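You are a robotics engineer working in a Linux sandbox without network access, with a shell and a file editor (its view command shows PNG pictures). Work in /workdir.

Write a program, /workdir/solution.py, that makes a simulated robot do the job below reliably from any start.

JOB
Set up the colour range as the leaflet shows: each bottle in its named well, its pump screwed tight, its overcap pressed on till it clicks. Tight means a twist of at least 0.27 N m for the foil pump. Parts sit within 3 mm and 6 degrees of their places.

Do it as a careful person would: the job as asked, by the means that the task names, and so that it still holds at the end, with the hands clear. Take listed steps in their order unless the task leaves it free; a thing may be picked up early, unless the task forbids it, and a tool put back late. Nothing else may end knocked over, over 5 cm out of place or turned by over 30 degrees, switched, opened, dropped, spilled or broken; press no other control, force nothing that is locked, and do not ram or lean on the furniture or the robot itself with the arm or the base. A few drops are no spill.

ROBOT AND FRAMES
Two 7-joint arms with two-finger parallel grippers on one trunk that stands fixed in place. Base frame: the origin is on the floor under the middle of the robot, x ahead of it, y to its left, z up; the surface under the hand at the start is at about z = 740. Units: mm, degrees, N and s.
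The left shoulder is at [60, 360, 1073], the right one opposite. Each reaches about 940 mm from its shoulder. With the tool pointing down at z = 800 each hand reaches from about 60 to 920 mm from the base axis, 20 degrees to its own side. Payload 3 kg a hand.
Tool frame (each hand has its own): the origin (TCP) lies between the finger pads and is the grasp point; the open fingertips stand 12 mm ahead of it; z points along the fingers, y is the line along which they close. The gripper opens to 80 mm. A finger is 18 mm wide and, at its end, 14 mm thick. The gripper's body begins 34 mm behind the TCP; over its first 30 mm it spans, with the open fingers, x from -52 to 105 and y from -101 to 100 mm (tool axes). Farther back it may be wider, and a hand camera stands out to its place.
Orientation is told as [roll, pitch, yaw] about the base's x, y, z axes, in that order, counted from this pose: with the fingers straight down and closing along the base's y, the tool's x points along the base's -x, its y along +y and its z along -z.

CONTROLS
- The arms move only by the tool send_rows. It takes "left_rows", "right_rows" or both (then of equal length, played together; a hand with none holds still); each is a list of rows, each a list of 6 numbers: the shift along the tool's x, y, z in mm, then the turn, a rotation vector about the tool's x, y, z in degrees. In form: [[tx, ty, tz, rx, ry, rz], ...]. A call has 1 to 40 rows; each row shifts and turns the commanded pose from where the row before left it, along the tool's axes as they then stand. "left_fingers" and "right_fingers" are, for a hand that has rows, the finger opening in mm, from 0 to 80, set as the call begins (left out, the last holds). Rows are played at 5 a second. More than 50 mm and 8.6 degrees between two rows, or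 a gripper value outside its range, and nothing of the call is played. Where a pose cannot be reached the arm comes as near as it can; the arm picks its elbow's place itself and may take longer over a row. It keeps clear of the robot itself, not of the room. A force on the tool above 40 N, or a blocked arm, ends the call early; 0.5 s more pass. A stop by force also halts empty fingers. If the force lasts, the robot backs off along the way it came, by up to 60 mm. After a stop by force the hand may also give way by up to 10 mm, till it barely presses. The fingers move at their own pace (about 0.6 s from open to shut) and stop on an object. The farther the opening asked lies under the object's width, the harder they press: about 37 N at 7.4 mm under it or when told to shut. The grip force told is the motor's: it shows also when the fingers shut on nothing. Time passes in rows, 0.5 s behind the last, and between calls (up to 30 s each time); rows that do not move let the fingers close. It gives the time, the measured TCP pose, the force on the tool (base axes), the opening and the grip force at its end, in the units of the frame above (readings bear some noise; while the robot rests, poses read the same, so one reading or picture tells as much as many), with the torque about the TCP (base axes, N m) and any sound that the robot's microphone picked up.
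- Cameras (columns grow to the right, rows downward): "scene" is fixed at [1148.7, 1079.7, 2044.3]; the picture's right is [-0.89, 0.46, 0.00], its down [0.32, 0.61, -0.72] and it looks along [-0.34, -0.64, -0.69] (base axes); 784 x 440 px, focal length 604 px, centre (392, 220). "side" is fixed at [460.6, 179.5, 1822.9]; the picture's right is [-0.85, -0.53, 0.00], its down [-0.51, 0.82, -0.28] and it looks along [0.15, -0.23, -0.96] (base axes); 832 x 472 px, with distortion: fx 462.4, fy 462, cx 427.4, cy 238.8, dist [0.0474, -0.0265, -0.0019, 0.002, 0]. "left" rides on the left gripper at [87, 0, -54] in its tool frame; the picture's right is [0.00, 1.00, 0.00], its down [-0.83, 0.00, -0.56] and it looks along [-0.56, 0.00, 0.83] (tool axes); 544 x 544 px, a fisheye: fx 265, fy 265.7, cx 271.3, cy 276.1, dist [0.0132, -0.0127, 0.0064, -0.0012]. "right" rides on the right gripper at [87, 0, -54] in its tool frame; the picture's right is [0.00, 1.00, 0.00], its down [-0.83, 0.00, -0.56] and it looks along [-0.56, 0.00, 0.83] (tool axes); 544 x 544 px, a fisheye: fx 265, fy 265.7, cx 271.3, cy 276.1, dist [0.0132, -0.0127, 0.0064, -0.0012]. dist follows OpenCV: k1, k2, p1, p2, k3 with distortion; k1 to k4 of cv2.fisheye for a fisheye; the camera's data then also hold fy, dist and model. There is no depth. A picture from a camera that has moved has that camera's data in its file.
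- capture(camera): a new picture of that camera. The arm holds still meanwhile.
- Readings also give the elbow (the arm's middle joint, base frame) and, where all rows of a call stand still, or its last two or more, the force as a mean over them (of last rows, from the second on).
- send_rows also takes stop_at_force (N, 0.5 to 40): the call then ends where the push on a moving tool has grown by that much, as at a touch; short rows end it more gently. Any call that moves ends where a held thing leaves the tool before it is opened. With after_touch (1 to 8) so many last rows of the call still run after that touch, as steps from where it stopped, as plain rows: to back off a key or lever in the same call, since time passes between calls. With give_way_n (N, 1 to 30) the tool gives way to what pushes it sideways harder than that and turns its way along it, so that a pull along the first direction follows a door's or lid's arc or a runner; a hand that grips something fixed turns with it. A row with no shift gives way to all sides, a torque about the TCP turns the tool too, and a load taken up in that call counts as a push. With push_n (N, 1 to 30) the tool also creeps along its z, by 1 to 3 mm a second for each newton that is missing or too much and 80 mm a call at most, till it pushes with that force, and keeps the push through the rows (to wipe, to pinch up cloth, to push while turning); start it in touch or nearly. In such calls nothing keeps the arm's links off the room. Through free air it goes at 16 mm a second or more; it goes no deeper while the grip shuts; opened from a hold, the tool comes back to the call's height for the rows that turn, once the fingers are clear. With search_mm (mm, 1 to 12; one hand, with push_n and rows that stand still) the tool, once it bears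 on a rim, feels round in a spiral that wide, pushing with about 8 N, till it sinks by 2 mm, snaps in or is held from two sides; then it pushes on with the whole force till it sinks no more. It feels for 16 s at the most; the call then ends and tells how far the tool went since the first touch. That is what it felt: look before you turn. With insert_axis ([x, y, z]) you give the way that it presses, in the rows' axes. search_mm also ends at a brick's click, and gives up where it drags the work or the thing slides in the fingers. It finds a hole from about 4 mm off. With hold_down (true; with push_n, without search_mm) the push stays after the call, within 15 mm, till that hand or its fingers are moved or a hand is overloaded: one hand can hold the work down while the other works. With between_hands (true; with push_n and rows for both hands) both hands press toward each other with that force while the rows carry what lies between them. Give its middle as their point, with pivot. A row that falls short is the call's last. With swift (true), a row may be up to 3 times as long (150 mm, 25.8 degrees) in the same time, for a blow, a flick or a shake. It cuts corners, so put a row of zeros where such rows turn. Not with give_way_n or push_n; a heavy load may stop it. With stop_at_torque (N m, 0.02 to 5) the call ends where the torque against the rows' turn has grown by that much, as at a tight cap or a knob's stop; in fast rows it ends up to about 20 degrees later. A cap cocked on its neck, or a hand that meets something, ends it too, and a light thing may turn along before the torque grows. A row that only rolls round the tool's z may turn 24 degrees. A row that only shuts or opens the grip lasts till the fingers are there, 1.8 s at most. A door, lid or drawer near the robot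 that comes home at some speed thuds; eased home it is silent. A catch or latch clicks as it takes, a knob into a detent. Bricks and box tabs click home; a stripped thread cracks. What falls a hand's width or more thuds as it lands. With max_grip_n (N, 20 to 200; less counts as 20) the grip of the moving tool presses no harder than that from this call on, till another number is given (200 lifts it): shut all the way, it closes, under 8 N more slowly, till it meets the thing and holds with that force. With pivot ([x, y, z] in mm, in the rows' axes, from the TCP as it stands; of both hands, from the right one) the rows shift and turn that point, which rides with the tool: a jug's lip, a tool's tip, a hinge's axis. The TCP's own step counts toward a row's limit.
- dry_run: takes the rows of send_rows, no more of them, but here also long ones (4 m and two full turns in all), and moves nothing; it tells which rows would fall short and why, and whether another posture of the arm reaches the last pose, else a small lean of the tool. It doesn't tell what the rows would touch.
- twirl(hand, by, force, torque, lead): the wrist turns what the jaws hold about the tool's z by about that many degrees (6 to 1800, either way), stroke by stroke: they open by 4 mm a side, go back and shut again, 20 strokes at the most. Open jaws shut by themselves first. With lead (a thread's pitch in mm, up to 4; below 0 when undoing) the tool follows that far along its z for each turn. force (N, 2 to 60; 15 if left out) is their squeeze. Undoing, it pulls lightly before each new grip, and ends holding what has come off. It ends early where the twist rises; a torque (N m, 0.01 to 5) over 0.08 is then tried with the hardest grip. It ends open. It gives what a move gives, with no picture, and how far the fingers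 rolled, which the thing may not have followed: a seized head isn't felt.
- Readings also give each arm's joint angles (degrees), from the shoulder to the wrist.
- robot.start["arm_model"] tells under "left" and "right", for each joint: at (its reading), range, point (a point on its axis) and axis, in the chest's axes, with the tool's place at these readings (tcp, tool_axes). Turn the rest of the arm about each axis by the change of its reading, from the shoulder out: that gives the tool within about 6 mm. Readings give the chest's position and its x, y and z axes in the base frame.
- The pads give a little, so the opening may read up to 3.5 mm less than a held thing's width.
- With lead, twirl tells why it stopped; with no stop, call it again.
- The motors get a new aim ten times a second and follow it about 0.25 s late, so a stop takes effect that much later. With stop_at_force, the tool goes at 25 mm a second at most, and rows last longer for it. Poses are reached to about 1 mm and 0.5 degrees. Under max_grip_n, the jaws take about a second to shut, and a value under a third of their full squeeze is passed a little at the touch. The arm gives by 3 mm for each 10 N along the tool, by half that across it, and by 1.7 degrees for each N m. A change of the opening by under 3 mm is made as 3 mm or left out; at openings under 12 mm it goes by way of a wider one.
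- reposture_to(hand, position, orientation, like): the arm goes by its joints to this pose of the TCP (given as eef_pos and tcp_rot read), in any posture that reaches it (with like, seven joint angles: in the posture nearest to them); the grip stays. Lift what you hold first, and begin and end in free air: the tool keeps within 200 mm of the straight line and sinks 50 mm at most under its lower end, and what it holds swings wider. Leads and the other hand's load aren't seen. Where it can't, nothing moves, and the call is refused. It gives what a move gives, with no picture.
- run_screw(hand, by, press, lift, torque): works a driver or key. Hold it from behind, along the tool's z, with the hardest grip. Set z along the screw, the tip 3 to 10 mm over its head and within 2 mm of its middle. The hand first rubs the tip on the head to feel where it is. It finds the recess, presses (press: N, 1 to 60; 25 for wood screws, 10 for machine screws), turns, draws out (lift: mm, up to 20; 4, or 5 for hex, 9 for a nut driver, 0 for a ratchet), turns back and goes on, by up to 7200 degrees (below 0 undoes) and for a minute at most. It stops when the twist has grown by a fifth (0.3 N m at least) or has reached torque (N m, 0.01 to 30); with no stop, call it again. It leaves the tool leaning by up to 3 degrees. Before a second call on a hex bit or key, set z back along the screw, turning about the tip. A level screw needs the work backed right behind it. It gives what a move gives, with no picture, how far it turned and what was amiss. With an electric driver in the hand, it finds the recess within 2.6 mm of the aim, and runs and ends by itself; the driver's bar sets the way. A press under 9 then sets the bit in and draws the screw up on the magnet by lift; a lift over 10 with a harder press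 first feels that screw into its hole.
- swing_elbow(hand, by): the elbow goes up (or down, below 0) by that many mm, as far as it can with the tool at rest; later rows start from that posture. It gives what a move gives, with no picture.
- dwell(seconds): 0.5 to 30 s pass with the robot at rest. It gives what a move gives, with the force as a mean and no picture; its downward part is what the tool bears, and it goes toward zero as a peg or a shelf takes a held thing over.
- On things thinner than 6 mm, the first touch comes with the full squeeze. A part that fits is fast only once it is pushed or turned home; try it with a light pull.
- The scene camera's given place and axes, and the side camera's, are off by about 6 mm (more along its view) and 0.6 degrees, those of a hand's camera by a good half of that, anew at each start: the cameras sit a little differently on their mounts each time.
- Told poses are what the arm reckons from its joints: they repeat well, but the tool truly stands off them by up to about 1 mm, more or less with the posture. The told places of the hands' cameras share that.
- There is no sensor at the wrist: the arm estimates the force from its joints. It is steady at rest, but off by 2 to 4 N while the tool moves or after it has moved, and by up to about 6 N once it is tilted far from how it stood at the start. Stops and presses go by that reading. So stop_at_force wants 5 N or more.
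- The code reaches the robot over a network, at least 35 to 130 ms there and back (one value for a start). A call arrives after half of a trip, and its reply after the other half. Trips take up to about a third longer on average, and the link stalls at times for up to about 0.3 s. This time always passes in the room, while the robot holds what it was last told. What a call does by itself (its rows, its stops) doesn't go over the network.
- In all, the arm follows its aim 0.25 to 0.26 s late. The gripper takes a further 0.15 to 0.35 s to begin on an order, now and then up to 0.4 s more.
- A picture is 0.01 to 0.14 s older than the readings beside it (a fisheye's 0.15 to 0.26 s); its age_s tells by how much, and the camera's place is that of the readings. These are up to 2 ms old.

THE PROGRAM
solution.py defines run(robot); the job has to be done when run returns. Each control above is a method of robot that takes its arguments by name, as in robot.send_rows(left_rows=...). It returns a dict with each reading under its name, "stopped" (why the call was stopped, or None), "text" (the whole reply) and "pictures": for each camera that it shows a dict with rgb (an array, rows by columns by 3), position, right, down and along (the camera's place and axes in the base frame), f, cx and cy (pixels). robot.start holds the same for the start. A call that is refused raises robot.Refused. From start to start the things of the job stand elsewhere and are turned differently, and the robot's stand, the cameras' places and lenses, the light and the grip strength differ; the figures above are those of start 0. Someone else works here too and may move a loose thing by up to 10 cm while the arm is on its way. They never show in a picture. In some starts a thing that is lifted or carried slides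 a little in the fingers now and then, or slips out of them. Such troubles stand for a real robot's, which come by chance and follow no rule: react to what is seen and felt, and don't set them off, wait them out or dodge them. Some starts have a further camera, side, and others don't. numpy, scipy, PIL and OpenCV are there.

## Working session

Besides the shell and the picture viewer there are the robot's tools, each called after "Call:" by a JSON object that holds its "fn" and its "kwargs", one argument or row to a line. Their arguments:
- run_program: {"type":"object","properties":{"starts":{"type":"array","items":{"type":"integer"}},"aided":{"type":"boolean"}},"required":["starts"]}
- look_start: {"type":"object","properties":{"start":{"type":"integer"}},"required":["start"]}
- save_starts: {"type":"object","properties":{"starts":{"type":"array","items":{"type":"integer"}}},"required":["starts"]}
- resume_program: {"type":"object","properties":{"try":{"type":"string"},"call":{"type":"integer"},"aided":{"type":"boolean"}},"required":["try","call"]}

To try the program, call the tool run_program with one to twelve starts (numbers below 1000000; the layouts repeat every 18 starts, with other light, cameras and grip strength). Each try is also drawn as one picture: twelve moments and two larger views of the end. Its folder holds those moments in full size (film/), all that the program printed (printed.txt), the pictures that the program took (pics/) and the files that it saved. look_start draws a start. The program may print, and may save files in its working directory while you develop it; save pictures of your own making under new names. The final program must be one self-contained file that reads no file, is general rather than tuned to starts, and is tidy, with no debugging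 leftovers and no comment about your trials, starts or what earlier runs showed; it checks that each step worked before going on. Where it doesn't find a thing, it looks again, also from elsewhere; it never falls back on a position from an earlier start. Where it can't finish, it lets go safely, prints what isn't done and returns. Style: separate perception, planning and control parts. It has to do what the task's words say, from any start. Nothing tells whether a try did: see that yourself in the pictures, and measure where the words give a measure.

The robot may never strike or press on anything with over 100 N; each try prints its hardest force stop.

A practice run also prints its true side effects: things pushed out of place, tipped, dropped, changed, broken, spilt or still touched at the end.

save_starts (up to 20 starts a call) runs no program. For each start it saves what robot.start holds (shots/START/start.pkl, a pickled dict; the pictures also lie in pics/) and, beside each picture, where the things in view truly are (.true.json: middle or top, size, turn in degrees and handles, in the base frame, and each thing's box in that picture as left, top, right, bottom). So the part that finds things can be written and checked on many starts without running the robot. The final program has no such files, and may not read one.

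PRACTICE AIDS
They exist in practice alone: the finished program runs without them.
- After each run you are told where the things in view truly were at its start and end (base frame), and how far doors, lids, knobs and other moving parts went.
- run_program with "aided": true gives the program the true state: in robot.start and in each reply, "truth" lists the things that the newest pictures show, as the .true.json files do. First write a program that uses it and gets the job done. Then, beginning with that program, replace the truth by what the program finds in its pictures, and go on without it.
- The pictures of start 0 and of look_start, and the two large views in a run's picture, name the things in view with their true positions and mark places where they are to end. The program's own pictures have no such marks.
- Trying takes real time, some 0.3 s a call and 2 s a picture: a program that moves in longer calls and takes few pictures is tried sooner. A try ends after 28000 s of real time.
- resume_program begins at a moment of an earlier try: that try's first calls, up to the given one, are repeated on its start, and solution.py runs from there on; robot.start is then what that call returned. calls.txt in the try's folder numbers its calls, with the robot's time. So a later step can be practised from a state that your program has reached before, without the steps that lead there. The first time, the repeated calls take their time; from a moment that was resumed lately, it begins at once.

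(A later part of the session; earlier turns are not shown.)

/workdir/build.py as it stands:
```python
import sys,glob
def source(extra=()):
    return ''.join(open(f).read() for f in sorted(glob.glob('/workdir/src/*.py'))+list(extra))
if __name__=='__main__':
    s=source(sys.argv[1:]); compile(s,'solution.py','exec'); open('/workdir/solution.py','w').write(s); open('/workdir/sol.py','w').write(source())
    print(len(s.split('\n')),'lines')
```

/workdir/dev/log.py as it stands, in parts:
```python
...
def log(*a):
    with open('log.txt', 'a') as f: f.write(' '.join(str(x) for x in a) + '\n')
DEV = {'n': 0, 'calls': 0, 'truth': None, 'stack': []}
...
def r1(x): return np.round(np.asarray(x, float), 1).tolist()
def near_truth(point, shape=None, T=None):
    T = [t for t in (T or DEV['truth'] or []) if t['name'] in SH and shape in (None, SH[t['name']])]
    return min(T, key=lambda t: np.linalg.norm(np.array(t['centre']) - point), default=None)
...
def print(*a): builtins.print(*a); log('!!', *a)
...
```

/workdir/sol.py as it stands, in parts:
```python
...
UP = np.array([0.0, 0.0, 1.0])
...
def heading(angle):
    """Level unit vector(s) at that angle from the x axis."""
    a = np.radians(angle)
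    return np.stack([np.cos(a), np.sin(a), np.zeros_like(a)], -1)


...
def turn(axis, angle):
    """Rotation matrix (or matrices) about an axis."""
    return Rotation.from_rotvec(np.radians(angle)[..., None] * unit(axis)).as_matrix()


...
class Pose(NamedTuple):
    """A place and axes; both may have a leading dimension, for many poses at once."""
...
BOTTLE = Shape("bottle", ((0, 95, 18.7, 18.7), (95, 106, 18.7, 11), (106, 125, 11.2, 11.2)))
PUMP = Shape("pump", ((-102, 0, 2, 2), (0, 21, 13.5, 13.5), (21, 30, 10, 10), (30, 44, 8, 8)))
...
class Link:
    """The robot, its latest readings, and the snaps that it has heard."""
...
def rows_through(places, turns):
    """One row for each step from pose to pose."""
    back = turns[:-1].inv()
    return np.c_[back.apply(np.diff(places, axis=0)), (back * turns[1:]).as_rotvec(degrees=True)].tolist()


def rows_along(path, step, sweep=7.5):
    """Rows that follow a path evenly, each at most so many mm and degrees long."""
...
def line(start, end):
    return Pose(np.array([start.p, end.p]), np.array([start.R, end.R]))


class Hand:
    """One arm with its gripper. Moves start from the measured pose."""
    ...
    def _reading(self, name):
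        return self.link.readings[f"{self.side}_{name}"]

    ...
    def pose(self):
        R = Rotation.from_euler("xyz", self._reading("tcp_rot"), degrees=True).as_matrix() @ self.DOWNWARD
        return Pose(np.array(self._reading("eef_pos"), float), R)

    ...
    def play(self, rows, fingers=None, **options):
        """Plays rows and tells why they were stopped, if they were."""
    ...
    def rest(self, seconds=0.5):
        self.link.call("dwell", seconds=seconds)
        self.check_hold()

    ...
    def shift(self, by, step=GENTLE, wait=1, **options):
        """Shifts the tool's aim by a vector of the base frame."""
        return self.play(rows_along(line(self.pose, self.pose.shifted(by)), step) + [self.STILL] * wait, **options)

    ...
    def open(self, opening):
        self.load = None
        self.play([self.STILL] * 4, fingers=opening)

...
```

View /workdir/v/a.png

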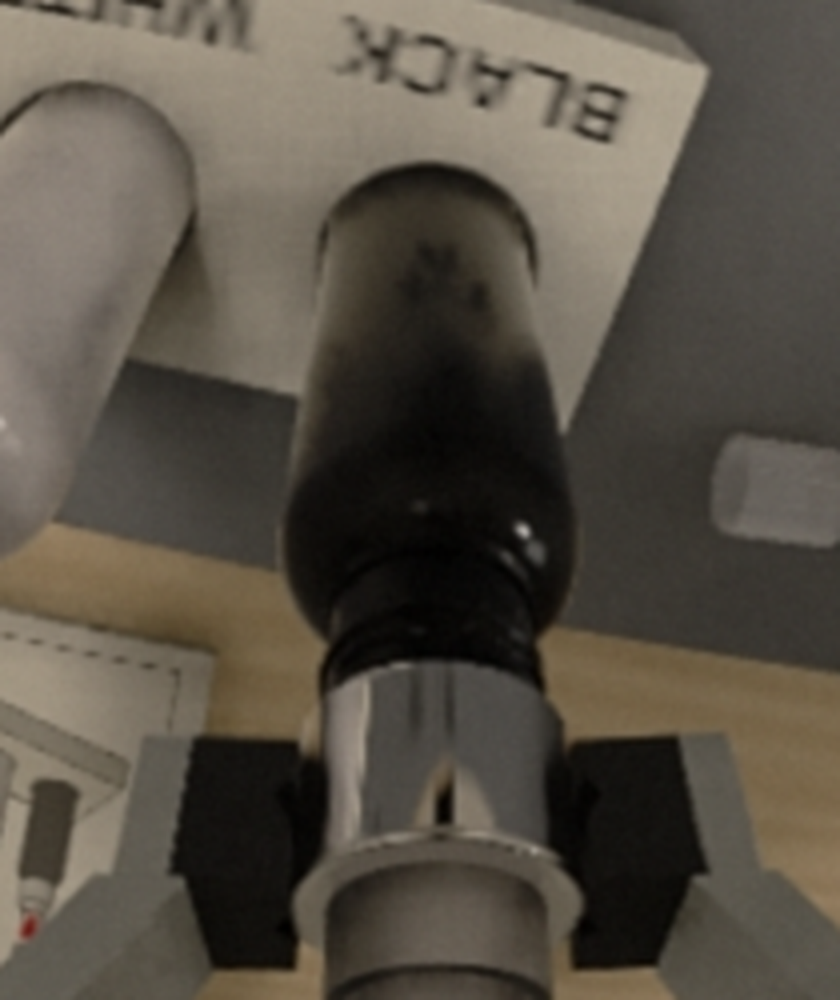

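```bash
cd /workdir; cat > dev/ins.py <<'EOF'
def _run(robot):
    link = Link(robot); hand = Hand(link, 'left')
    class J: pass
    J.arms = J; J.hands = {'left': hand}; DEV['job'] = J
    def tr():
        T = DEV['truth']; p, b = near_truth(hand.pose.p - 55 * UP, PUMP), near_truth(hand.pose.p - 75 * UP, BOTTLE)
        return f"pump {p['centre']} t{p['tilt']} y{p['yaw']} bottle {b['centre']} t{b['tilt']} y{b['yaw']}"
    def note(*a):
        with open('notes.txt', 'a') as f: f.write(' '.join(str(x) for x in (*a, 't', link.readings['time'], r1(hand.pose.p), r1(hand._reading('ft_force')), tr())) + '\n')
    R0 = hand.pose.R
    hand.rest()
    c = np.array([605.0, 98.0, 902.5])
    def up():
        hand.shift((c[2] - hand.pose.p[2]) * UP, 4)
    for yaw in (0, 15, 30, 45, 60, -15, -30):
        hand.play(rows_along(line(hand.pose, Pose(c, R0 @ turn(UP, float(yaw)))), 12) + [Hand.STILL] * 2)
        s = hand.shift(-14 * UP, 3.5, stop_at_force=7)
        note('yaw', yaw, bool(s))
        up()
    for dx, dy in [(0, 0), (1.5, 0), (0, 2), (-2, -1)]:
        hand.play(rows_along(line(hand.pose, Pose(c + [dx, dy, 0], R0)), 12) + [Hand.STILL] * 2)
        s = hand.play([Hand.STILL] * 3, push_n=10, search_mm=3)
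        note('search', dx, dy, [x for x in link.readings['text'].split('\n') if not x.startswith(('left', 'right', 'chest', 'time'))])
        up()
    for dx, dy in [(0, 0), (1.5, 0), (0, 2), (-2, -1)]:
        hand.play(rows_along(line(hand.pose, Pose(c + [dx, dy, 0], R0)), 12) + [Hand.STILL] * 2)
        s = hand.shift(-14 * UP, 3.5, stop_at_force=7)
        note('touch', dx, dy)
        s = hand.play([Hand.STILL] * 3 + [[0, 0, 0, 0, 0, -10]] * 6 + [[0, 0, 0, 0, 0, 10]] * 6, push_n=8)
        note('   roll', s)
        up()
EOF
python build.py dev/log.py dev/ins.py
```

```text
2094 lines
```

Call:
{"fn": "resume_program", "kwargs": {
  "try": "022_start7",
  "call": 278,
  "aided": true
}}

```text
start 7: the program ran to its end; ended at 506 s after 50 calls; force stops 0; side effects: range pump is still touched; picture: runs/024_start7/film.png
truly, at the start (base frame, mm): display bottle middle [478.0, 131.0, 812.0], turned -11.0 degrees; display bottle middle [699.0, 346.0, 812.0], turned -84.0 degrees; display bottle middle [504.0, 276.0, 812.0], turned 12.0 degrees; display bottle middle [481.0, 68.0, 812.0], turned -154.0 degrees; display bottle middle [547.0, 397.0, 812.0], turned 66.0 degrees; foil pump middle [487.0, -226.0, 829.0], turned -90.0 degrees; pump overcap middle [425.0, 87.0, 761.0], turned 25.0 degrees; foil pump middle [487.0, -276.0, 829.0], turned -90.0 degrees; pump overcap middle [691.0, 135.0, 761.0], turned -172.0 degrees; foil pump middle [487.0, -326.0, 829.0], turned -90.0 degrees; pump overcap middle [645.0, 197.0, 761.0], turned -85.0 degrees; foil pump middle [487.0, -376.0, 829.0], turned -90.0 degrees; pump overcap middle [447.0, 9.0, 761.0], turned -64.0 degrees; foil pump middle [487.0, -426.0, 829.0], turned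 -90.0 degrees; pump overcap middle [474.0, -117.0, 761.0], turned 27.0 degrees; second foil pump head middle [487.0, -276.0, 901.0], slid to -0.0 (shut 0.0, open 5.0)
truly, at the end (base frame, mm): display bottle middle [604.0, 98.0, 832.0], turned 29.0 degrees; display bottle middle [605.0, 34.0, 820.0], turned -114.0 degrees; display bottle middle [607.0, -30.0, 820.0], turned 11.0 degrees; display bottle middle [605.0, -95.0, 820.0], turned -168.0 degrees; display bottle middle [604.0, -158.0, 820.0], turned -55.0 degrees; foil pump middle [604.0, 98.0, 846.0], turned -30.0 degrees; pump overcap middle [425.0, 87.0, 761.0], turned 25.0 degrees; foil pump middle [487.0, -276.0, 829.0], turned -90.0 degrees; pump overcap middle [691.0, 135.0, 761.0], turned -172.0 degrees; foil pump middle [487.0, -326.0, 829.0], turned -90.0 degrees; pump overcap middle [645.0, 197.0, 761.0], turned -85.0 degrees; foil pump middle [487.0, -376.0, 829.0], turned -90.0 degrees; pump overcap middle [447.0, 9.0, 761.0], turned -64.0 degrees; foil pump middle [487.0, -426.0, 829.0], turned -90.0 degrees; pump overcap middle [474.0, -117.0, 761.0], turned 27.0 degrees; first foil pump head middle [604.0, 97.0, 918.0], slid to -0.0 (shut 0.0, open 5.0)
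truly, parts that move: second foil pump head slides from 0 (shut) to 5 (open) mm: -0 at the start, -0 to -0 on the way, -0 at the end; first foil pump head slides from 0 (shut) to 5 (open) mm: -0 at the start, -0 to -0 on the way, -0 at the end
```

```bash
cd /workdir; cat runs/024_start7/notes.txt | cut -c1-420; tail -1 runs/024_start7/log.txt
```

```text
yaw 0 True t 359.3 [605.8, 98.3, 899.0] [0.5, 0.6, 1.1] pump [606.0, 98.0, 846.0] t0 y-30.0 bottle [605.0, 98.0, 820.0] t0 y-11.0
yaw 15 False t 363.6 [604.6, 97.9, 888.9] [1.6, 2.1, 1.7] pump [605.0, 98.0, 836.0] t0 y-45.0 bottle [605.0, 98.0, 821.0] t0 y-11.0
yaw 30 False t 368.5 [605.0, 97.9, 888.8] [-0.5, 1.1, 0.7] pump [606.0, 98.0, 836.0] t0 y-60.0 bottle [606.0, 97.0, 821.0] t0 y-26.0
yaw 45 False t 373.3 [605.3, 98.2, 888.8] [0.6, 2.3, 1.4] pump [606.0, 98.0, 836.0] t0 y-75.0 bottle [606.0, 98.0, 821.0] t0 y-41.0
yaw 60 False t 378.0 [604.6, 97.7, 888.4] [1.5, 0.0, 1.5] pump [605.0, 97.0, 835.0] t0 y-90.0 bottle [605.0, 97.0, 820.0] t0 y-56.0
yaw -15 False t 384.6 [604.7, 97.8, 888.8] [1.5, -0.3, -0.4] pump [605.0, 98.0, 836.0] t0 y-15.0 bottle [605.0, 98.0, 821.0] t0 y19.0
yaw -30 False t 389.4 [604.7, 97.8, 888.4] [1.2, 0.4, 1.6] pump [605.0, 98.0, 835.0] t0 y0.0 bottle [605.0, 98.0, 820.0] t0 y34.0
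search 0 0 ['the left tool went since the first touch: [2.2, 1.0, 0.1]'] t 410.7 [607.7, 99.1, 888.2] [-2.4, 0.0, 10.3] pump [608.0, 99.0, 835.0] t1 y-31.0 bottle [607.0, 98.0, 820.0] t1 y12.0
search 1.5 0 ['the left tool went since the first touch: [0.7, -1.9, 0.2]'] t 431.3 [607.6, 95.8, 888.1] [-1.5, 3.6, 7.2] pump [607.0, 96.0, 835.0] t1 y-30.0 bottle [607.0, 97.0, 820.0] t1 y16.0
search 0 2 ['the left tool went since the first touch: [2.1, 1.0, 0.0]'] t 452.0 [607.8, 99.1, 888.1] [-3.2, -0.4, 9.2] pump [608.0, 98.0, 835.0] t1 y-31.0 bottle [607.0, 98.0, 820.0] t1 y23.0
search -2 -1 ['the left tool went since the first touch: [0.9, -1.7, 0.1]'] t 472.6 [605.1, 95.4, 888.0] [1.0, 3.2, 6.9] pump [606.0, 96.0, 835.0] t1 y-30.0 bottle [606.0, 97.0, 820.0] t1 y28.0
touch 0 0 t 477.1 [605.5, 97.2, 888.3] [0.6, 3.1, -0.2] pump [606.0, 97.0, 835.0] t0 y-30.0 bottle [606.0, 97.0, 821.0] t0 y27.0
   roll None t 480.7 [605.8, 97.1, 887.8] [-1.1, 2.2, 9.2] pump [606.0, 97.0, 835.0] t0 y-30.0 bottle [606.0, 97.0, 820.0] t0 y28.0
touch 1.5 0 t 485.3 [606.0, 97.8, 888.4] [1.3, 0.3, 1.3] pump [607.0, 98.0, 835.0] t0 y-30.0 bottle [607.0, 98.0, 821.0] t0 y27.0
   roll None t 488.8 [606.4, 97.9, 887.9] [-1.4, 2.1, 7.0] pump [607.0, 98.0, 835.0] t0 y-30.0 bottle [607.0, 98.0, 820.0] t0 y28.0
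touch 0 2 t 493.3 [605.0, 99.3, 888.9] [1.0, -3.3, 1.8] pump [606.0, 99.0, 836.0] t0 y-30.0 bottle [606.0, 99.0, 821.0] t0 y28.0
   roll None t 496.8 [605.9, 99.0, 887.8] [-0.1, -1.4, 6.8] pump [606.0, 99.0, 835.0] t0 y-30.0 bottle [606.0, 99.0, 820.0] t0 y28.0
touch -2 -1 t 501.3 [603.9, 97.4, 888.9] [2.6, -1.6, 1.6] pump [605.0, 98.0, 836.0] t0 y-30.0 bottle [605.0, 98.0, 821.0] t0 y28.0
   roll None t 504.8 [604.0, 97.1, 888.0] [2.9, 1.4, 6.2] pump [605.0, 97.0, 835.0] t0 y-30.0 bottle [605.0, 97.0, 820.0] t0 y29.0
end; real 403 pics 0 calls 50
```

```bash
cd /workdir; cat > dev/ins.py <<'EOF'
def _run(robot):
    link = Link(robot); hand = Hand(link, 'left')
    class J: pass
    J.arms = J; J.hands = {'left': hand}; DEV['job'] = J
    def tr():
        T = DEV['truth']; p, b = near_truth(hand.pose.p - 55 * UP, PUMP), near_truth(hand.pose.p - 75 * UP, BOTTLE)
        return f"d {(np.array(p['centre']) - b['centre'])[:2].astype(int).tolist()} b {np.array(b['centre']).astype(int).tolist()} t{b['tilt']} rel {(b['yaw'] - p['yaw']) % 360:.0f}"
    def note(*a):
        with open('notes.txt', 'a') as f: f.write(' '.join(str(x) for x in (*a, r1(hand.pose.p), np.round(hand._reading('ft_force')).astype(int).tolist(), tr())) + '\n')
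    R0 = hand.pose.R
    hand.rest()
    c = np.array([604.6, 97.9, 902.5])
    def up():
        hand.shift((c[2] - hand.pose.p[2]) * UP, 4)
    def centre():
        b = near_truth(hand.pose.p - 75 * UP, BOTTLE); return np.r_[np.array(b['centre'][:2]) - [0.6, 0], c[2]]
    for yaw in (0, 5, 10, 15, 20, 25, 30, 35, 40, 45, 50, 55, 60):
        hand.play(rows_along(line(hand.pose, Pose(centre(), R0 @ turn(UP, float(yaw)))), 12) + [Hand.STILL] * 2)
        hand.shift((894.5 - hand.pose.p[2]) * UP, 3.5)
        note('yaw', yaw)
        up()
    for dx, dy in [(0, 0), (1, 0), (0, 1), (-1, 0), (0, -1), (2, 0), (0, 2), (-2, 0), (0, -2), (3, 0), (0, -3)]:
        hand.play(rows_along(line(hand.pose, Pose(centre() + [dx, dy, 0], R0)), 12) + [Hand.STILL] * 2)
        hand.shift((894.5 - hand.pose.p[2]) * UP, 3.5)
        note('touch', dx, dy)
        if hand.pose.p[2] > 897:
            hand.play([[0, 0, 0, 0, 0, -9]] * 10)
            note('   roll')
        hand.shift(8 * UP, 4)
EOF
python build.py dev/log.py dev/ins.py
```

```text
2092 lines
```

Call:
{"fn": "resume_program", "kwargs": {
  "try": "022_start7",
  "call": 278,
  "aided": true
}}

```text
start 7: the program ran to its end; ended at 500 s after 84 calls; force stops 0; side effects: range pump is still touched; picture: runs/025_start7/film.png
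truly, at the start (base frame, mm): display bottle middle [478.0, 131.0, 812.0], turned -11.0 degrees; display bottle middle [699.0, 346.0, 812.0], turned -84.0 degrees; display bottle middle [504.0, 276.0, 812.0], turned 12.0 degrees; display bottle middle [481.0, 68.0, 812.0], turned -154.0 degrees; display bottle middle [547.0, 397.0, 812.0], turned 66.0 degrees; foil pump middle [487.0, -226.0, 829.0], turned -90.0 degrees; pump overcap middle [425.0, 87.0, 761.0], turned 25.0 degrees; foil pump middle [487.0, -276.0, 829.0], turned -90.0 degrees; pump overcap middle [691.0, 135.0, 761.0], turned -172.0 degrees; foil pump middle [487.0, -326.0, 829.0], turned -90.0 degrees; pump overcap middle [645.0, 197.0, 761.0], turned -85.0 degrees; foil pump middle [487.0, -376.0, 829.0], turned -90.0 degrees; pump overcap middle [447.0, 9.0, 761.0], turned -64.0 degrees; foil pump middle [487.0, -426.0, 829.0], turned -90.0 degrees; pump overcap middle [474.0, -117.0, 761.0], turned 27.0 degrees; second foil pump head middle [487.0, -276.0, 901.0], slid to -0.0 (shut 0.0, open 5.0)
truly, at the end (base frame, mm): display bottle middle [605.0, 98.0, 820.0], turned 57.0 degrees; display bottle middle [605.0, 34.0, 820.0], turned -114.0 degrees; display bottle middle [606.0, -30.0, 820.0], turned 11.0 degrees; display bottle middle [605.0, -95.0, 820.0], turned -168.0 degrees; display bottle middle [604.0, -158.0, 820.0], turned -55.0 degrees; foil pump middle [604.0, 96.0, 849.0], turned 60.0 degrees; pump overcap middle [425.0, 87.0, 761.0], turned 25.0 degrees; foil pump middle [487.0, -276.0, 829.0], turned -90.0 degrees; pump overcap middle [691.0, 135.0, 761.0], turned -172.0 degrees; foil pump middle [487.0, -326.0, 829.0], turned -90.0 degrees; pump overcap middle [645.0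, 197.0, 761.0], turned -85.0 degrees; foil pump middle [487.0, -376.0, 829.0], turned -90.0 degrees; pump overcap middle [447.0, 9.0, 761.0], turned -64.0 degrees; foil pump middle [487.0, -426.0, 829.0], turned -90.0 degrees; pump overcap middle [474.0, -117.0, 761.0], turned 27.0 degrees; first foil pump head middle [604.0, 96.0, 922.0], slid to -0.0 (shut 0.0, open 5.0)
truly, parts that move: second foil pump head slides from 0 (shut) to 5 (open) mm: -0 at the start, -0 to -0 on the way, -0 at the end; first foil pump head slides from 0 (shut) to 5 (open) mm: -0 at the start, -0 to -0 on the way, -0 at the end
```

```bash
cd /workdir; cat runs/025_start7/notes.txt | cut -c1-420; tail -1 runs/025_start7/log.txt
```

```text
yaw 0 [605.6, 97.6, 898.8] [0, 1, 8] d [0, 1] b [606, 97, 820] t1 rel 19
yaw 5 [604.9, 98.3, 894.5] [2, 1, 1] d [0, 0] b [606, 98, 820] t0 rel 24
yaw 10 [605.5, 97.6, 894.0] [1, 0, 0] d [0, -1] b [606, 98, 820] t0 rel 29
yaw 15 [606.7, 97.1, 898.7] [0, 2, 9] d [1, -1] b [606, 98, 820] t0 rel 34
yaw 20 [605.7, 97.6, 898.5] [0, 1, 7] d [1, -1] b [606, 98, 820] t0 rel 39
yaw 25 [606.3, 97.9, 898.7] [1, 1, 8] d [1, 0] b [606, 97, 820] t0 rel 44
yaw 30 [606.2, 97.2, 898.5] [0, 1, 9] d [0, -1] b [607, 98, 820] t1 rel 49
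yaw 35 [605.4, 97.9, 894.6] [1, -1, 0] d [0, -1] b [606, 98, 820] t0 rel 54
yaw 40 [605.5, 98.3, 895.2] [2, 2, 1] d [0, -1] b [606, 98, 820] t0 rel 59
yaw 45 [605.0, 98.1, 894.1] [1, 1, 1] d [0, -1] b [606, 98, 820] t0 rel 64
yaw 50 [606.4, 97.2, 898.8] [0, 0, 10] d [1, -1] b [606, 98, 820] t0 rel 69
yaw 55 [606.1, 97.9, 898.5] [-1, 2, 8] d [0, 0] b [607, 97, 820] t1 rel 74
yaw 60 [605.5, 98.3, 895.1] [2, 1, 2] d [0, 0] b [606, 97, 820] t0 rel 79
touch 0 0 [605.9, 96.3, 898.7] [1, 1, 9] d [1, -1] b [606, 97, 820] t0 rel 19
   roll [605.1, 97.1, 894.5] [2, 2, 0] d [-1, 0] b [606, 97, 820] t0 rel 289
touch 1 0 [606.7, 96.9, 898.6] [2, -1, 9] d [1, 0] b [606, 97, 820] t0 rel 19
   roll [607.3, 97.1, 899.2] [0, 2, 13] d [2, 1] b [605, 96, 821] t2 rel 301
touch 0 1 [605.6, 99.0, 898.5] [0, 0, 7] d [1, 1] b [605, 98, 820] t0 rel 31
   roll [605.3, 98.4, 898.8] [1, -1, 10] d [-1, 3] b [606, 96, 821] t2 rel 308
touch -1 0 [602.8, 97.0, 898.7] [0, 2, 10] d [-1, -1] b [605, 98, 820] t0 rel 38
   roll [602.2, 96.8, 894.9] [0, 1, 0] d [-1, 0] b [603, 97, 821] t1 rel 309
touch 0 -1 [605.1, 96.0, 898.7] [0, 2, 9] d [1, -1] b [605, 97, 820] t0 rel 39
   roll [604.7, 96.7, 894.2] [1, 1, 0] d [-1, 0] b [605, 97, 820] t0 rel 309
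touch 2 0 [607.1, 96.6, 898.6] [1, 1, 9] d [2, 0] b [605, 97, 820] t0 rel 39
   roll [606.9, 97.4, 899.1] [0, 2, 11] d [2, 2] b [604, 96, 820] t2 rel 317
touch 0 2 [604.6, 99.5, 898.8] [0, 2, 8] d [0, 1] b [605, 98, 820] t0 rel 46
   roll [604.8, 99.9, 899.0] [0, 1, 10] d [-1, 3] b [606, 97, 820] t1 rel 322
touch -2 0 [603.3, 96.5, 898.5] [0, 1, 10] d [-1, 0] b [605, 97, 820] t0 rel 52
   roll [604.0, 96.8, 899.5] [3, 1, 9] d [2, -2] b [602, 99, 821] t3 rel 332
touch 0 -2 [605.9, 96.4, 898.7] [1, 2, 8] d [0, -2] b [606, 98, 820] t0 rel 61
   roll [606.7, 97.2, 898.9] [2, 1, 12] d [3, -1] b [604, 99, 820] t1 rel 337
touch 3 0 [607.6, 99.1, 898.7] [0, 2, 9] d [2, 0] b [606, 99, 820] t0 rel 67
   roll [607.5, 99.6, 898.9] [1, 2, 11] d [3, 3] b [604, 97, 820] t1 rel 349
touch 0 -3 [604.8, 95.1, 898.6] [1, 0, 10] d [0, -3] b [605, 98, 820] t0 rel 79
   roll [605.6, 94.8, 898.9] [2, 2, 11] d [3, -3] b [603, 99, 820] t1 rel 357
end; real 279 pics 0 calls 84
```

```bash
cd /workdir; cat > dev/ins.py <<'EOF'
def _run(robot):
    link = Link(robot); hand = Hand(link, 'left')
    class J: pass
    J.arms = J; J.hands = {'left': hand}; DEV['job'] = J
    def pb():
        return near_truth(hand.pose.p - 55 * UP, PUMP), near_truth(hand.pose.p - 75 * UP, BOTTLE)
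    def tr():
        p, b = pb()
        return f"d {(np.array(p['centre']) - b['centre']).astype(int).tolist()} pt{p['tilt']} b {np.array(b['centre']).astype(int).tolist()} t{b['tilt']}"
    def note(*a):
        with open('notes.txt', 'a') as f: f.write(' '.join(str(x) for x in (*a, r1(hand.pose.p), np.round(hand._reading('ft_force')).astype(int).tolist(), tr())) + '\n')
    R0 = hand.pose.R
    hand.rest()
    RIM = 898.9
    def centre():
        b = pb()[1]; return np.r_[np.array(b['centre'][:2]) - [0.6, 0], RIM]
    def at(c, d=(0, 0, 0), lean=0.0, az=0.0):
        R = turn(np.cross(UP, heading(az)), float(lean)) @ R0
        return Pose(c + np.array(d) - 16 * UP - 16 * R[:, 2], R)
    def through(poses, step=3.0, sweep=2.5, **o):
        poses = [hand.pose] + poses
        return hand.play(rows_along(Pose(np.array([p.p for p in poses]), np.array([p.R for p in poses])), step, sweep) + [Hand.STILL], **o)
    def out(c):
        if hand.pose.p[2] < 892:
            hand.shift(-5 * UP); hand.play([[0, 0, 0, 0, 0, -15]] * 6)
            hand.shift(10 * UP)
        hand.shift((RIM + 4 - hand.pose.p[2]) * UP, 4)
        through([at(c, (0, 0, 4))], 8, 7)
        if pb()[1]['centre'][2] > 823: note('STUCK ON'); raise KeyError
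    offsets = [(2, 0), (0, -2), (-1.5, 1.5), (1, 2.5), (-2.5, -1)]
    for dx, dy in offsets:
        c = centre() + [dx, dy, 0]; u = heading(0.0)
        through([at(c, 3 * u + 3 * UP, 5), at(c, 3 * u + 0.0 * UP, 5)]); note('sweep', dx, dy)
        through([at(c, -4 * u - 0.5 * UP, 5)], 2.0); note('   swept')
        through([at(c, -4 * u - 3 * UP, 3), at(c, -4.5 * UP, 0)], 2.0, 1.5); note('   down')
        out(c)
    for dx, dy in offsets:
        c = centre() + [dx, dy, 0]
        through([at(c, (0, 0, 3), 4), at(c, (0, 0, -2), 4)] + [at(c, (0, 0, -3), 4, az) for az in np.arange(0.0, 721, 30)] + [at(c, (0, 0, -4.5))], 3.0, 2.0); note('wobble', dx, dy)
        out(c)
    for dx, dy in offsets[:3]:
        c = centre() + [dx, dy, 0]
        through([at(c, (0, 0, 3))])
        hand.play([Hand.STILL] * 3, push_n=10, search_mm=3.5)
        note('search', dx, dy, link.readings['time'], [x for x in link.readings['text'].split('\n') if not x.startswith(('left', 'right', 'chest', 'time'))])
        out(c)
EOF
python build.py dev/log.py dev/ins.py
```

```text
2109 lines
```

Call:
{"fn": "resume_program", "kwargs": {
  "try": "022_start7",
  "call": 278,
  "aided": true
}}

```text
start 7: the program ran to its end; ended at 498 s after 53 calls; force stops 0; side effects: range pump is still touched; picture: runs/026_start7/film.png
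truly, at the start (base frame, mm): display bottle middle [478.0, 131.0, 812.0], turned -11.0 degrees; display bottle middle [699.0, 346.0, 812.0], turned -84.0 degrees; display bottle middle [504.0, 276.0, 812.0], turned 12.0 degrees; display bottle middle [481.0, 68.0, 812.0], turned -154.0 degrees; display bottle middle [547.0, 397.0, 812.0], turned 66.0 degrees; foil pump middle [487.0, -226.0, 829.0], turned -90.0 degrees; pump overcap middle [425.0, 87.0, 761.0], turned 25.0 degrees; foil pump middle [487.0, -276.0, 829.0], turned -90.0 degrees; pump overcap middle [691.0, 135.0, 761.0], turned -172.0 degrees; foil pump middle [487.0, -326.0, 829.0], turned -90.0 degrees; pump overcap middle [645.0, 197.0, 761.0], turned -85.0 degrees; foil pump middle [487.0, -376.0, 829.0], turned -90.0 degrees; pump overcap middle [447.0, 9.0, 761.0], turned -64.0 degrees; foil pump middle [487.0, -426.0, 829.0], turned -90.0 degrees; pump overcap middle [474.0, -117.0, 761.0], turned 27.0 degrees; second foil pump head middle [487.0, -276.0, 901.0], slid to -0.0 (shut 0.0, open 5.0)
truly, at the end (base frame, mm): display bottle middle [605.0, 98.0, 820.0], turned -11.0 degrees; display bottle middle [605.0, 35.0, 820.0], turned -114.0 degrees; display bottle middle [606.0, -30.0, 820.0], turned 11.0 degrees; display bottle middle [605.0, -95.0, 820.0], turned -168.0 degrees; display bottle middle [604.0, -158.0, 820.0], turned -55.0 degrees; foil pump middle [604.0, 99.0, 850.0], turned -30.0 degrees; pump overcap middle [425.0, 87.0, 761.0], turned 25.0 degrees; foil pump middle [487.0, -276.0, 829.0], turned -90.0 degrees; pump overcap middle [691.0, 135.0, 761.0], turned -172.0 degrees; foil pump middle [487.0, -326.0, 829.0], turned -90.0 degrees; pump overcap middle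 [645.0, 197.0, 761.0], turned -85.0 degrees; foil pump middle [487.0, -376.0, 829.0], turned -90.0 degrees; pump overcap middle [447.0, 9.0, 761.0], turned -64.0 degrees; foil pump middle [487.0, -426.0, 829.0], turned -90.0 degrees; pump overcap middle [474.0, -117.0, 761.0], turned 27.0 degrees; first foil pump head middle [604.0, 99.0, 922.0], slid to -0.0 (shut 0.0, open 5.0)
truly, parts that move: second foil pump head slides from 0 (shut) to 5 (open) mm: -0 at the start, -0 to -0 on the way, -0 at the end; first foil pump head slides from 0 (shut) to 5 (open) mm: -0 at the start, -0 to -0 on the way, -0 at the end
```

```bash
cd /workdir; cat runs/026_start7/notes.txt | cut -c1-320; tail -1 runs/026_start7/log.txt
```

```text
sweep 2 0 [610.3, 98.7, 898.7] [1, 0, 1] d [1, 1, 26] pt5 b [605, 98, 820] t0
   swept [604.4, 98.2, 898.9] [1, 0, 1] d [-5, 0, 25] pt5 b [605, 98, 821] t1
   down [605.6, 98.3, 894.3] [2, 0, 2] d [0, 0, 21] pt0 b [606, 98, 820] t0
sweep 0 -2 [609.3, 96.6, 899.0] [1, 0, 2] d [0, -1, 26] pt5 b [605, 98, 820] t0
   swept [603.4, 95.7, 899.6] [2, 0, 3] d [-4, -1, 25] pt5 b [603, 97, 821] t2
   down [606.0, 96.2, 898.7] [-1, 2, 13] d [2, -1, 26] pt1 b [605, 97, 820] t0
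sweep -1.5 1.5 [607.4, 98.6, 899.2] [2, 0, 4] d [-2, 2, 26] pt5 b [605, 97, 820] t0
   swept [601.4, 98.7, 899.7] [3, 0, 7] d [-5, 1, 26] pt5 b [602, 98, 821] t3
   down [603.1, 98.3, 898.7] [2, 0, 12] d [0, 1, 26] pt1 b [604, 97, 820] t1
sweep 1 2.5 [609.6, 101.0, 899.2] [1, 1, 2] d [1, 3, 26] pt5 b [605, 98, 820] t0
   swept [601.8, 100.4, 899.9] [1, 0, 6] d [-3, 2, 26] pt5 b [601, 98, 821] t3
   down [604.9, 99.6, 898.6] [1, 1, 13] d [3, 2, 26] pt0 b [603, 98, 820] t1
sweep -2.5 -1 [605.4, 96.8, 899.5] [1, 0, 2] d [-3, -2, 27] pt5 b [604, 98, 820] t0
   swept [599.2, 97.4, 900.2] [2, 1, 5] d [-6, -1, 26] pt5 b [601, 98, 821] t3
   down [602.0, 96.7, 898.7] [2, 1, 14] d [0, -1, 26] pt0 b [603, 98, 820] t1
wobble 2 0 [606.8, 97.7, 898.6] [-2, 2, 8] d [2, -1, 26] pt0 b [605, 98, 820] t0
wobble 0 -2 [605.4, 95.3, 898.7] [0, 0, 9] d [1, -3, 26] pt0 b [605, 98, 820] t0
wobble -1.5 1.5 [603.2, 98.6, 898.7] [2, 1, 9] d [-2, 1, 26] pt1 b [606, 97, 820] t1
wobble 1 2.5 [604.7, 99.7, 898.6] [1, 0, 9] d [1, 3, 26] pt0 b [605, 97, 820] t0
wobble -2.5 -1 [601.9, 95.3, 898.7] [1, 1, 7] d [-2, -1, 26] pt0 b [605, 97, 820] t0
search 2 0 455.1 ['the left tool went since the first touch: [-1.2, 1.7, 0.0]'] [605.6, 98.6, 898.9] [0, -1, 8] d [1, 0, 26] pt1 b [605, 98, 820] t1
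search 0 -2 475.3 ['the left tool went since the first touch: [-1.0, 1.4, 0.0]'] [605.6, 95.8, 898.7] [4, 0, 9] d [1, -2, 26] pt0 b [605, 98, 820] t1
search -1.5 1.5 495.9 ['the left tool went since the first touch: [-1.7, 1.3, 0.2]'] [603.0, 99.0, 898.7] [1, -1, 7] d [-1, 1, 26] pt0 b [605, 98, 820] t0
end; real 334 pics 0 calls 53
```

```bash
cd /workdir; python - <<'EOF'
s = open('dev/ins.py').read()
head = s[:s.index("    offsets = [")]
tail = '''    offsets = [(2, 0), (0, -2), (-1.5, 1.5), (1, 2.5), (-2.5, -1), (0.8, 0.8)]
    n = 39; k = np.arange(n + 1) / n
    rad = 3.2 * np.sqrt(k); spiral = rad[:, None] * heading(rad / 1.2 * 360)
    for name, depth, rolls in (('V1', 4.0, 12.0 * np.minimum(np.arange(n + 1), n - np.arange(n + 1))),
                               ('V2', 4.0, 16.0 * np.abs((np.arange(n + 1) / 2 + 1.5) % 2 - 1) - 8),
                               ('V3', 2.0, 22.0 * 5 * np.abs((np.arange(n + 1) / 5 + 1) % 2 - 1))):
        for dx, dy in offsets:
            c = centre() + [dx, dy, 0]
            through([at(c, (0, 0, 3))]); through([at(c, (0, 0, -depth))])
            z0 = hand.pose.p[2]; f0 = hand.push
            hand.play(rows_through(spiral, Rotation.from_matrix(R0 @ turn(UP, rolls))))
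            note(name, dx, dy, 'z0', z0, f0, 'IN' if hand.pose.p[2] < 897.9 else '--')
            hand.shift((depth + 3) * UP, 4)
            through([at(c, (0, 0, 4))], 8, 7)
'''
open('dev/ins.py', 'w').write(head + tail)
EOF
python build.py dev/log.py dev/ins.py
```

```text
2106 lines
```

Call:
{"fn": "resume_program", "kwargs": {
  "try": "022_start7",
  "call": 278,
  "aided": true
}}

```text
start 7: the program ran to its end; ended at 593 s after 91 calls; force stops 0; side effects: range pump is still touched; picture: runs/027_start7/film.png
truly, at the start (base frame, mm): display bottle middle [478.0, 131.0, 812.0], turned -11.0 degrees; display bottle middle [699.0, 346.0, 812.0], turned -84.0 degrees; display bottle middle [504.0, 276.0, 812.0], turned 12.0 degrees; display bottle middle [481.0, 68.0, 812.0], turned -154.0 degrees; display bottle middle [547.0, 397.0, 812.0], turned 66.0 degrees; foil pump middle [487.0, -226.0, 829.0], turned -90.0 degrees; pump overcap middle [425.0, 87.0, 761.0], turned 25.0 degrees; foil pump middle [487.0, -276.0, 829.0], turned -90.0 degrees; pump overcap middle [691.0, 135.0, 761.0], turned -172.0 degrees; foil pump middle [487.0, -326.0, 829.0], turned -90.0 degrees; pump overcap middle [645.0, 197.0, 761.0], turned -85.0 degrees; foil pump middle [487.0, -376.0, 829.0], turned -90.0 degrees; pump overcap middle [447.0, 9.0, 761.0], turned -64.0 degrees; foil pump middle [487.0, -426.0, 829.0], turned -90.0 degrees; pump overcap middle [474.0, -117.0, 761.0], turned 27.0 degrees; second foil pump head middle [487.0, -276.0, 901.0], slid to -0.0 (shut 0.0, open 5.0)
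truly, at the end (base frame, mm): display bottle middle [605.0, 97.0, 821.0], turned -65.0 degrees; display bottle middle [605.0, 35.0, 820.0], turned -114.0 degrees; display bottle middle [606.0, -30.0, 820.0], turned 11.0 degrees; display bottle middle [605.0, -95.0, 820.0], turned -168.0 degrees; display bottle middle [604.0, -158.0, 820.0], turned -55.0 degrees; foil pump middle [605.0, 99.0, 850.0], turned -30.0 degrees; pump overcap middle [425.0, 87.0, 761.0], turned 25.0 degrees; foil pump middle [487.0, -276.0, 829.0], turned -90.0 degrees; pump overcap middle [691.0, 135.0, 761.0], turned -172.0 degrees; foil pump middle [487.0, -326.0, 829.0], turned -90.0 degrees; pump overcap middle [645.0, 197.0, 761.0], turned -85.0 degrees; foil pump middle [487.0, -376.0, 829.0], turned -90.0 degrees; pump overcap middle [447.0, 9.0, 761.0], turned -64.0 degrees; foil pump middle [487.0, -426.0, 829.0], turned -90.0 degrees; pump overcap middle [474.0, -117.0, 761.0], turned 27.0 degrees; first foil pump head middle [605.0, 99.0, 922.0], slid to -0.0 (shut 0.0, open 5.0)
truly, parts that move: second foil pump head slides from 0 (shut) to 5 (open) mm: -0 at the start, -0 to -0 on the way, -0 at the end; first foil pump head slides from 0 (shut) to 5 (open) mm: -0 at the start, -0 to -0 on the way, -0 at the end
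```

```bash
cd /workdir; cat runs/027_start7/notes.txt | cut -c1-320; tail -1 runs/027_start7/log.txt
```

```text
V1 2 0 z0 898.7 9.0 IN [605.1, 94.5, 895.2] [0, 0, 1] d [1, -2, 21] pt0 b [605, 97, 821] t1
V1 0 -2 z0 898.8 7.9 -- [604.3, 92.8, 899.3] [2, 2, 10] d [2, -5, 25] pt0 b [603, 98, 821] t2
V1 -1.5 1.5 z0 898.7 7.7 IN [600.8, 98.0, 894.7] [1, 0, 2] d [-2, 0, 21] pt0 b [603, 98, 821] t1
V1 1 2.5 z0 898.8 8.9 IN [603.8, 97.3, 895.0] [2, 0, 1] d [-1, -1, 22] pt0 b [605, 98, 820] t0
V1 -2.5 -1 z0 898.6 8.1 -- [601.6, 94.3, 898.6] [2, 1, 9] d [-1, -5, 26] pt1 b [604, 99, 820] t1
V1 0.8 0.8 z0 898.9 10.2 IN [604.6, 95.2, 895.1] [2, 2, 2] d [0, -2, 21] pt0 b [605, 97, 821] t1
V2 2 0 z0 898.5 8.1 -- [605.6, 96.3, 899.0] [3, 2, 9] d [2, 0, 26] pt0 b [604, 96, 820] t2
V2 0 -2 z0 898.8 8.2 -- [603.7, 93.0, 899.2] [2, 1, 9] d [2, -4, 26] pt1 b [603, 97, 820] t1
V2 -1.5 1.5 z0 898.7 7.4 IN [601.5, 97.7, 894.6] [2, 2, 2] d [-2, 0, 21] pt0 b [604, 98, 821] t1
V2 1 2.5 z0 898.8 8.9 -- [605.6, 98.1, 899.1] [1, 2, 8] d [1, 2, 25] pt0 b [605, 96, 821] t2
V2 -2.5 -1 z0 898.8 7.7 IN [599.8, 93.6, 895.2] [1, 1, 1] d [-3, -2, 21] pt0 b [603, 96, 821] t3
V2 0.8 0.8 z0 899.0 9.1 -- [603.4, 93.5, 898.9] [1, 1, 8] d [-1, -5, 26] pt1 b [605, 98, 820] t0
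V3 2 0 z0 898.7 4.5 -- [606.0, 95.5, 898.8] [2, 0, 5] d [2, -4, 26] pt0 b [604, 99, 820] t1
V3 0 -2 z0 899.0 4.5 IN [603.1, 94.1, 897.3] [0, 1, 0] d [-1, -2, 23] pt0 b [604, 96, 821] t2
V3 -1.5 1.5 z0 898.8 3.7 IN [601.8, 97.8, 897.0] [0, 1, 0] d [-2, 0, 23] pt0 b [604, 98, 821] t1
V3 1 2.5 z0 898.8 5.0 IN [603.4, 97.6, 896.6] [2, 2, 0] d [-1, 0, 23] pt0 b [605, 97, 820] t0
V3 -2.5 -1 z0 898.8 4.2 -- [601.6, 92.9, 899.2] [2, 3, 7] d [-2, -6, 26] pt1 b [604, 98, 820] t1
V3 0.8 0.8 z0 897.4 0.7 IN [603.8, 95.9, 897.3] [1, 1, 0] d [-1, -2, 23] pt0 b [605, 97, 821] t1
end; real 592 pics 0 calls 91
```

```bash
cd /workdir; python - <<'EOF'
import re, numpy as np
for run in ('020_start7', '022_start7'):
    last = None
    for i, l in enumerate(open(f'runs/{run}/log.txt')):
        if l.startswith('>'): tag = l.strip()[:40]; 
        if l.startswith('>> pick'): last = None; what = l.split('T(')[1].split('@')[0] + l.split('] ')[-1][:22].strip()
        m = re.match(r'\s+(\d+) [lr] .*true-err \[(.*?)\] tilt (\d+)', l)
        if m:
            e = np.array(eval(m[2])); 
            if (last is None and np.abs(e).max() > 2.5) or (last is not None and np.abs(e - last).max() > 2.2): print(run, i + 1, m[1], what, tag[:16], last, '->', e, 'tilt', m[3])
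            last = e
EOF
cat src/b2b_contour.py | sed -n '60,127p'
```

```text
020_start7 125 161 blue bottleright phi -15 cost 0.6 >> pick T(blue b None -> [-2.3  5.9  0.1] tilt 0
020_start7 135 173 blue bottleright phi -15 cost 0.6 >> insert blue [-2.2  6.8  0.3] -> [-1.4  4.  -0. ] tilt 2
022_start7 198 235 clear bottleleft phi 0 cost 0.6) >> insert clear [-1.2  0.4  0.7] -> [1.1 0.9 0.5] tilt 0
022_start7 304 339 pumpleft phi 0 cost 3.5) >> pick T(pump@[ None -> [  1.    0.8 170.6] tilt 0
022_start7 460 517 pumpleft phi -15 cost 3.5) >> insert amber [0.7 0.9 0.1] -> [ -28.2 -161.6  150.2] tilt 0
022_start7 882 944 overcapright phi -60 cost 1.9 >> pick T(overca None -> [-143.2    6.1  130.4] tilt 0
    def __init__(self, part, views, others=(), floor=-np.inf):
        self.part, self.traces = part, []
        for view in views:
            distance = np.linalg.norm(part.middle - view.pose.p)
            if distance > 470:
                continue
            points, steps, weights = contour(part, view.pose.p, max(1.5, distance / 90))
            pixels = view.project(points)
            shown = view.sees(pixels) & (points[:, 2] > floor)
            for other in [*others, *view.loads]:
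                if other is not part and angle_between(other.middle - view.pose.p, part.middle - view.pose.p) < 40:
                    shown &= ~hides(other, points, view.pose.p)
            weights = weights * np.linalg.norm(view.project(points + steps) - pixels, axis=1) * min(1, 200 / distance)
            if shown.sum() > 10:
                self.traces.append((view, points[shown], unit(steps[shown]), weights[shown]))
        self.weights = np.concatenate([[30.0]] + [trace[3] for trace in self.traces])

    def _supports(self, moves, blur):
        supports = [view.support(moves.outer(points), tangents @ np.swapaxes(moves.R, 1, 2), blur)[0]
                    for view, points, tangents, _ in self.traces]
        return np.concatenate([np.zeros((len(moves.p), 1))] + supports, 1).clip(-0.15)

    def score(self, moves, blur):
        """How well the views bear the contour out after each of the rigid moves, from about 0 to 1."""
        return self._supports(moves, blur) @ self.weights / self.weights.sum()

    def certainty(self):
        """The score along the weaker part of the contour, which a stray edge or two cannot fake."""
        support = self._supports(Pose(np.zeros((1, 3)), np.eye(3)[None]), MEDIUM)[0]
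        order = np.argsort(support)
        before = np.cumsum(self.weights[order]) - self.weights[order]
        weaker = order[before < 0.7 * self.weights.sum()]
        return np.average(support[weaker], weights=self.weights[weaker])


def moves_about(pivot, shifts, axis, angles):
    R = turn(axis, angles)
    return Pose(pivot + shifts - R @ pivot, R)


def refit(part, views, reach, others=(), floor=-np.inf):
    """The part, shifted at its own height (and swung, if it lies) to where the views show it; and its certainty."""
    others = [other for other in others if other is not part]
    swing = min(16, reach * (3 if part.shape is CAP else 1)) * part.lying
    for blur, spans, count in ((SOFT, [reach, reach, swing], 9 if reach > 3 else 5), (MEDIUM, [1.2, 1.2, swing / 4], 5)):
        tracing = Tracing(part, views, others, floor)

        def moves(x):
            return moves_about(part.middle, x * [1, 1, 0], UP, x[:, 2])

        best, _ = climb(lambda x: tracing.score(moves(x), blur), [0, 0, 0], spans, 2, count)
        part = part.carried_by(moves(best[None]).at(0))
    return part, Tracing(part, views, others, floor).certainty()


def refit_held(held, views):
    """A held part, slid and swung between the fingers to where the views show it; and its certainty."""
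    views = [view.from_tool() for view in views]
    sideways = np.array([0.0, 1.0, 0.0])

    def moves(x):
        return moves_about(np.zeros(3), x * [1, 0, 1], sideways, x[:, 1])

    for blur, spans, count in ((SOFT, [11, 16, 11], 19), (MEDIUM, [1.5, 1.5, 1.5], 5)):
        tracing = Tracing(held, views)
        best, _ = climb(lambda x: tracing.score(moves(x), blur) - 0.006 * np.linalg.norm(x, axis=1), [0, 0, 0], spans, 2, count)
        held = held.carried_by(moves(best[None]).at(0))
    return held, Tracing(held, views).certainty()
```

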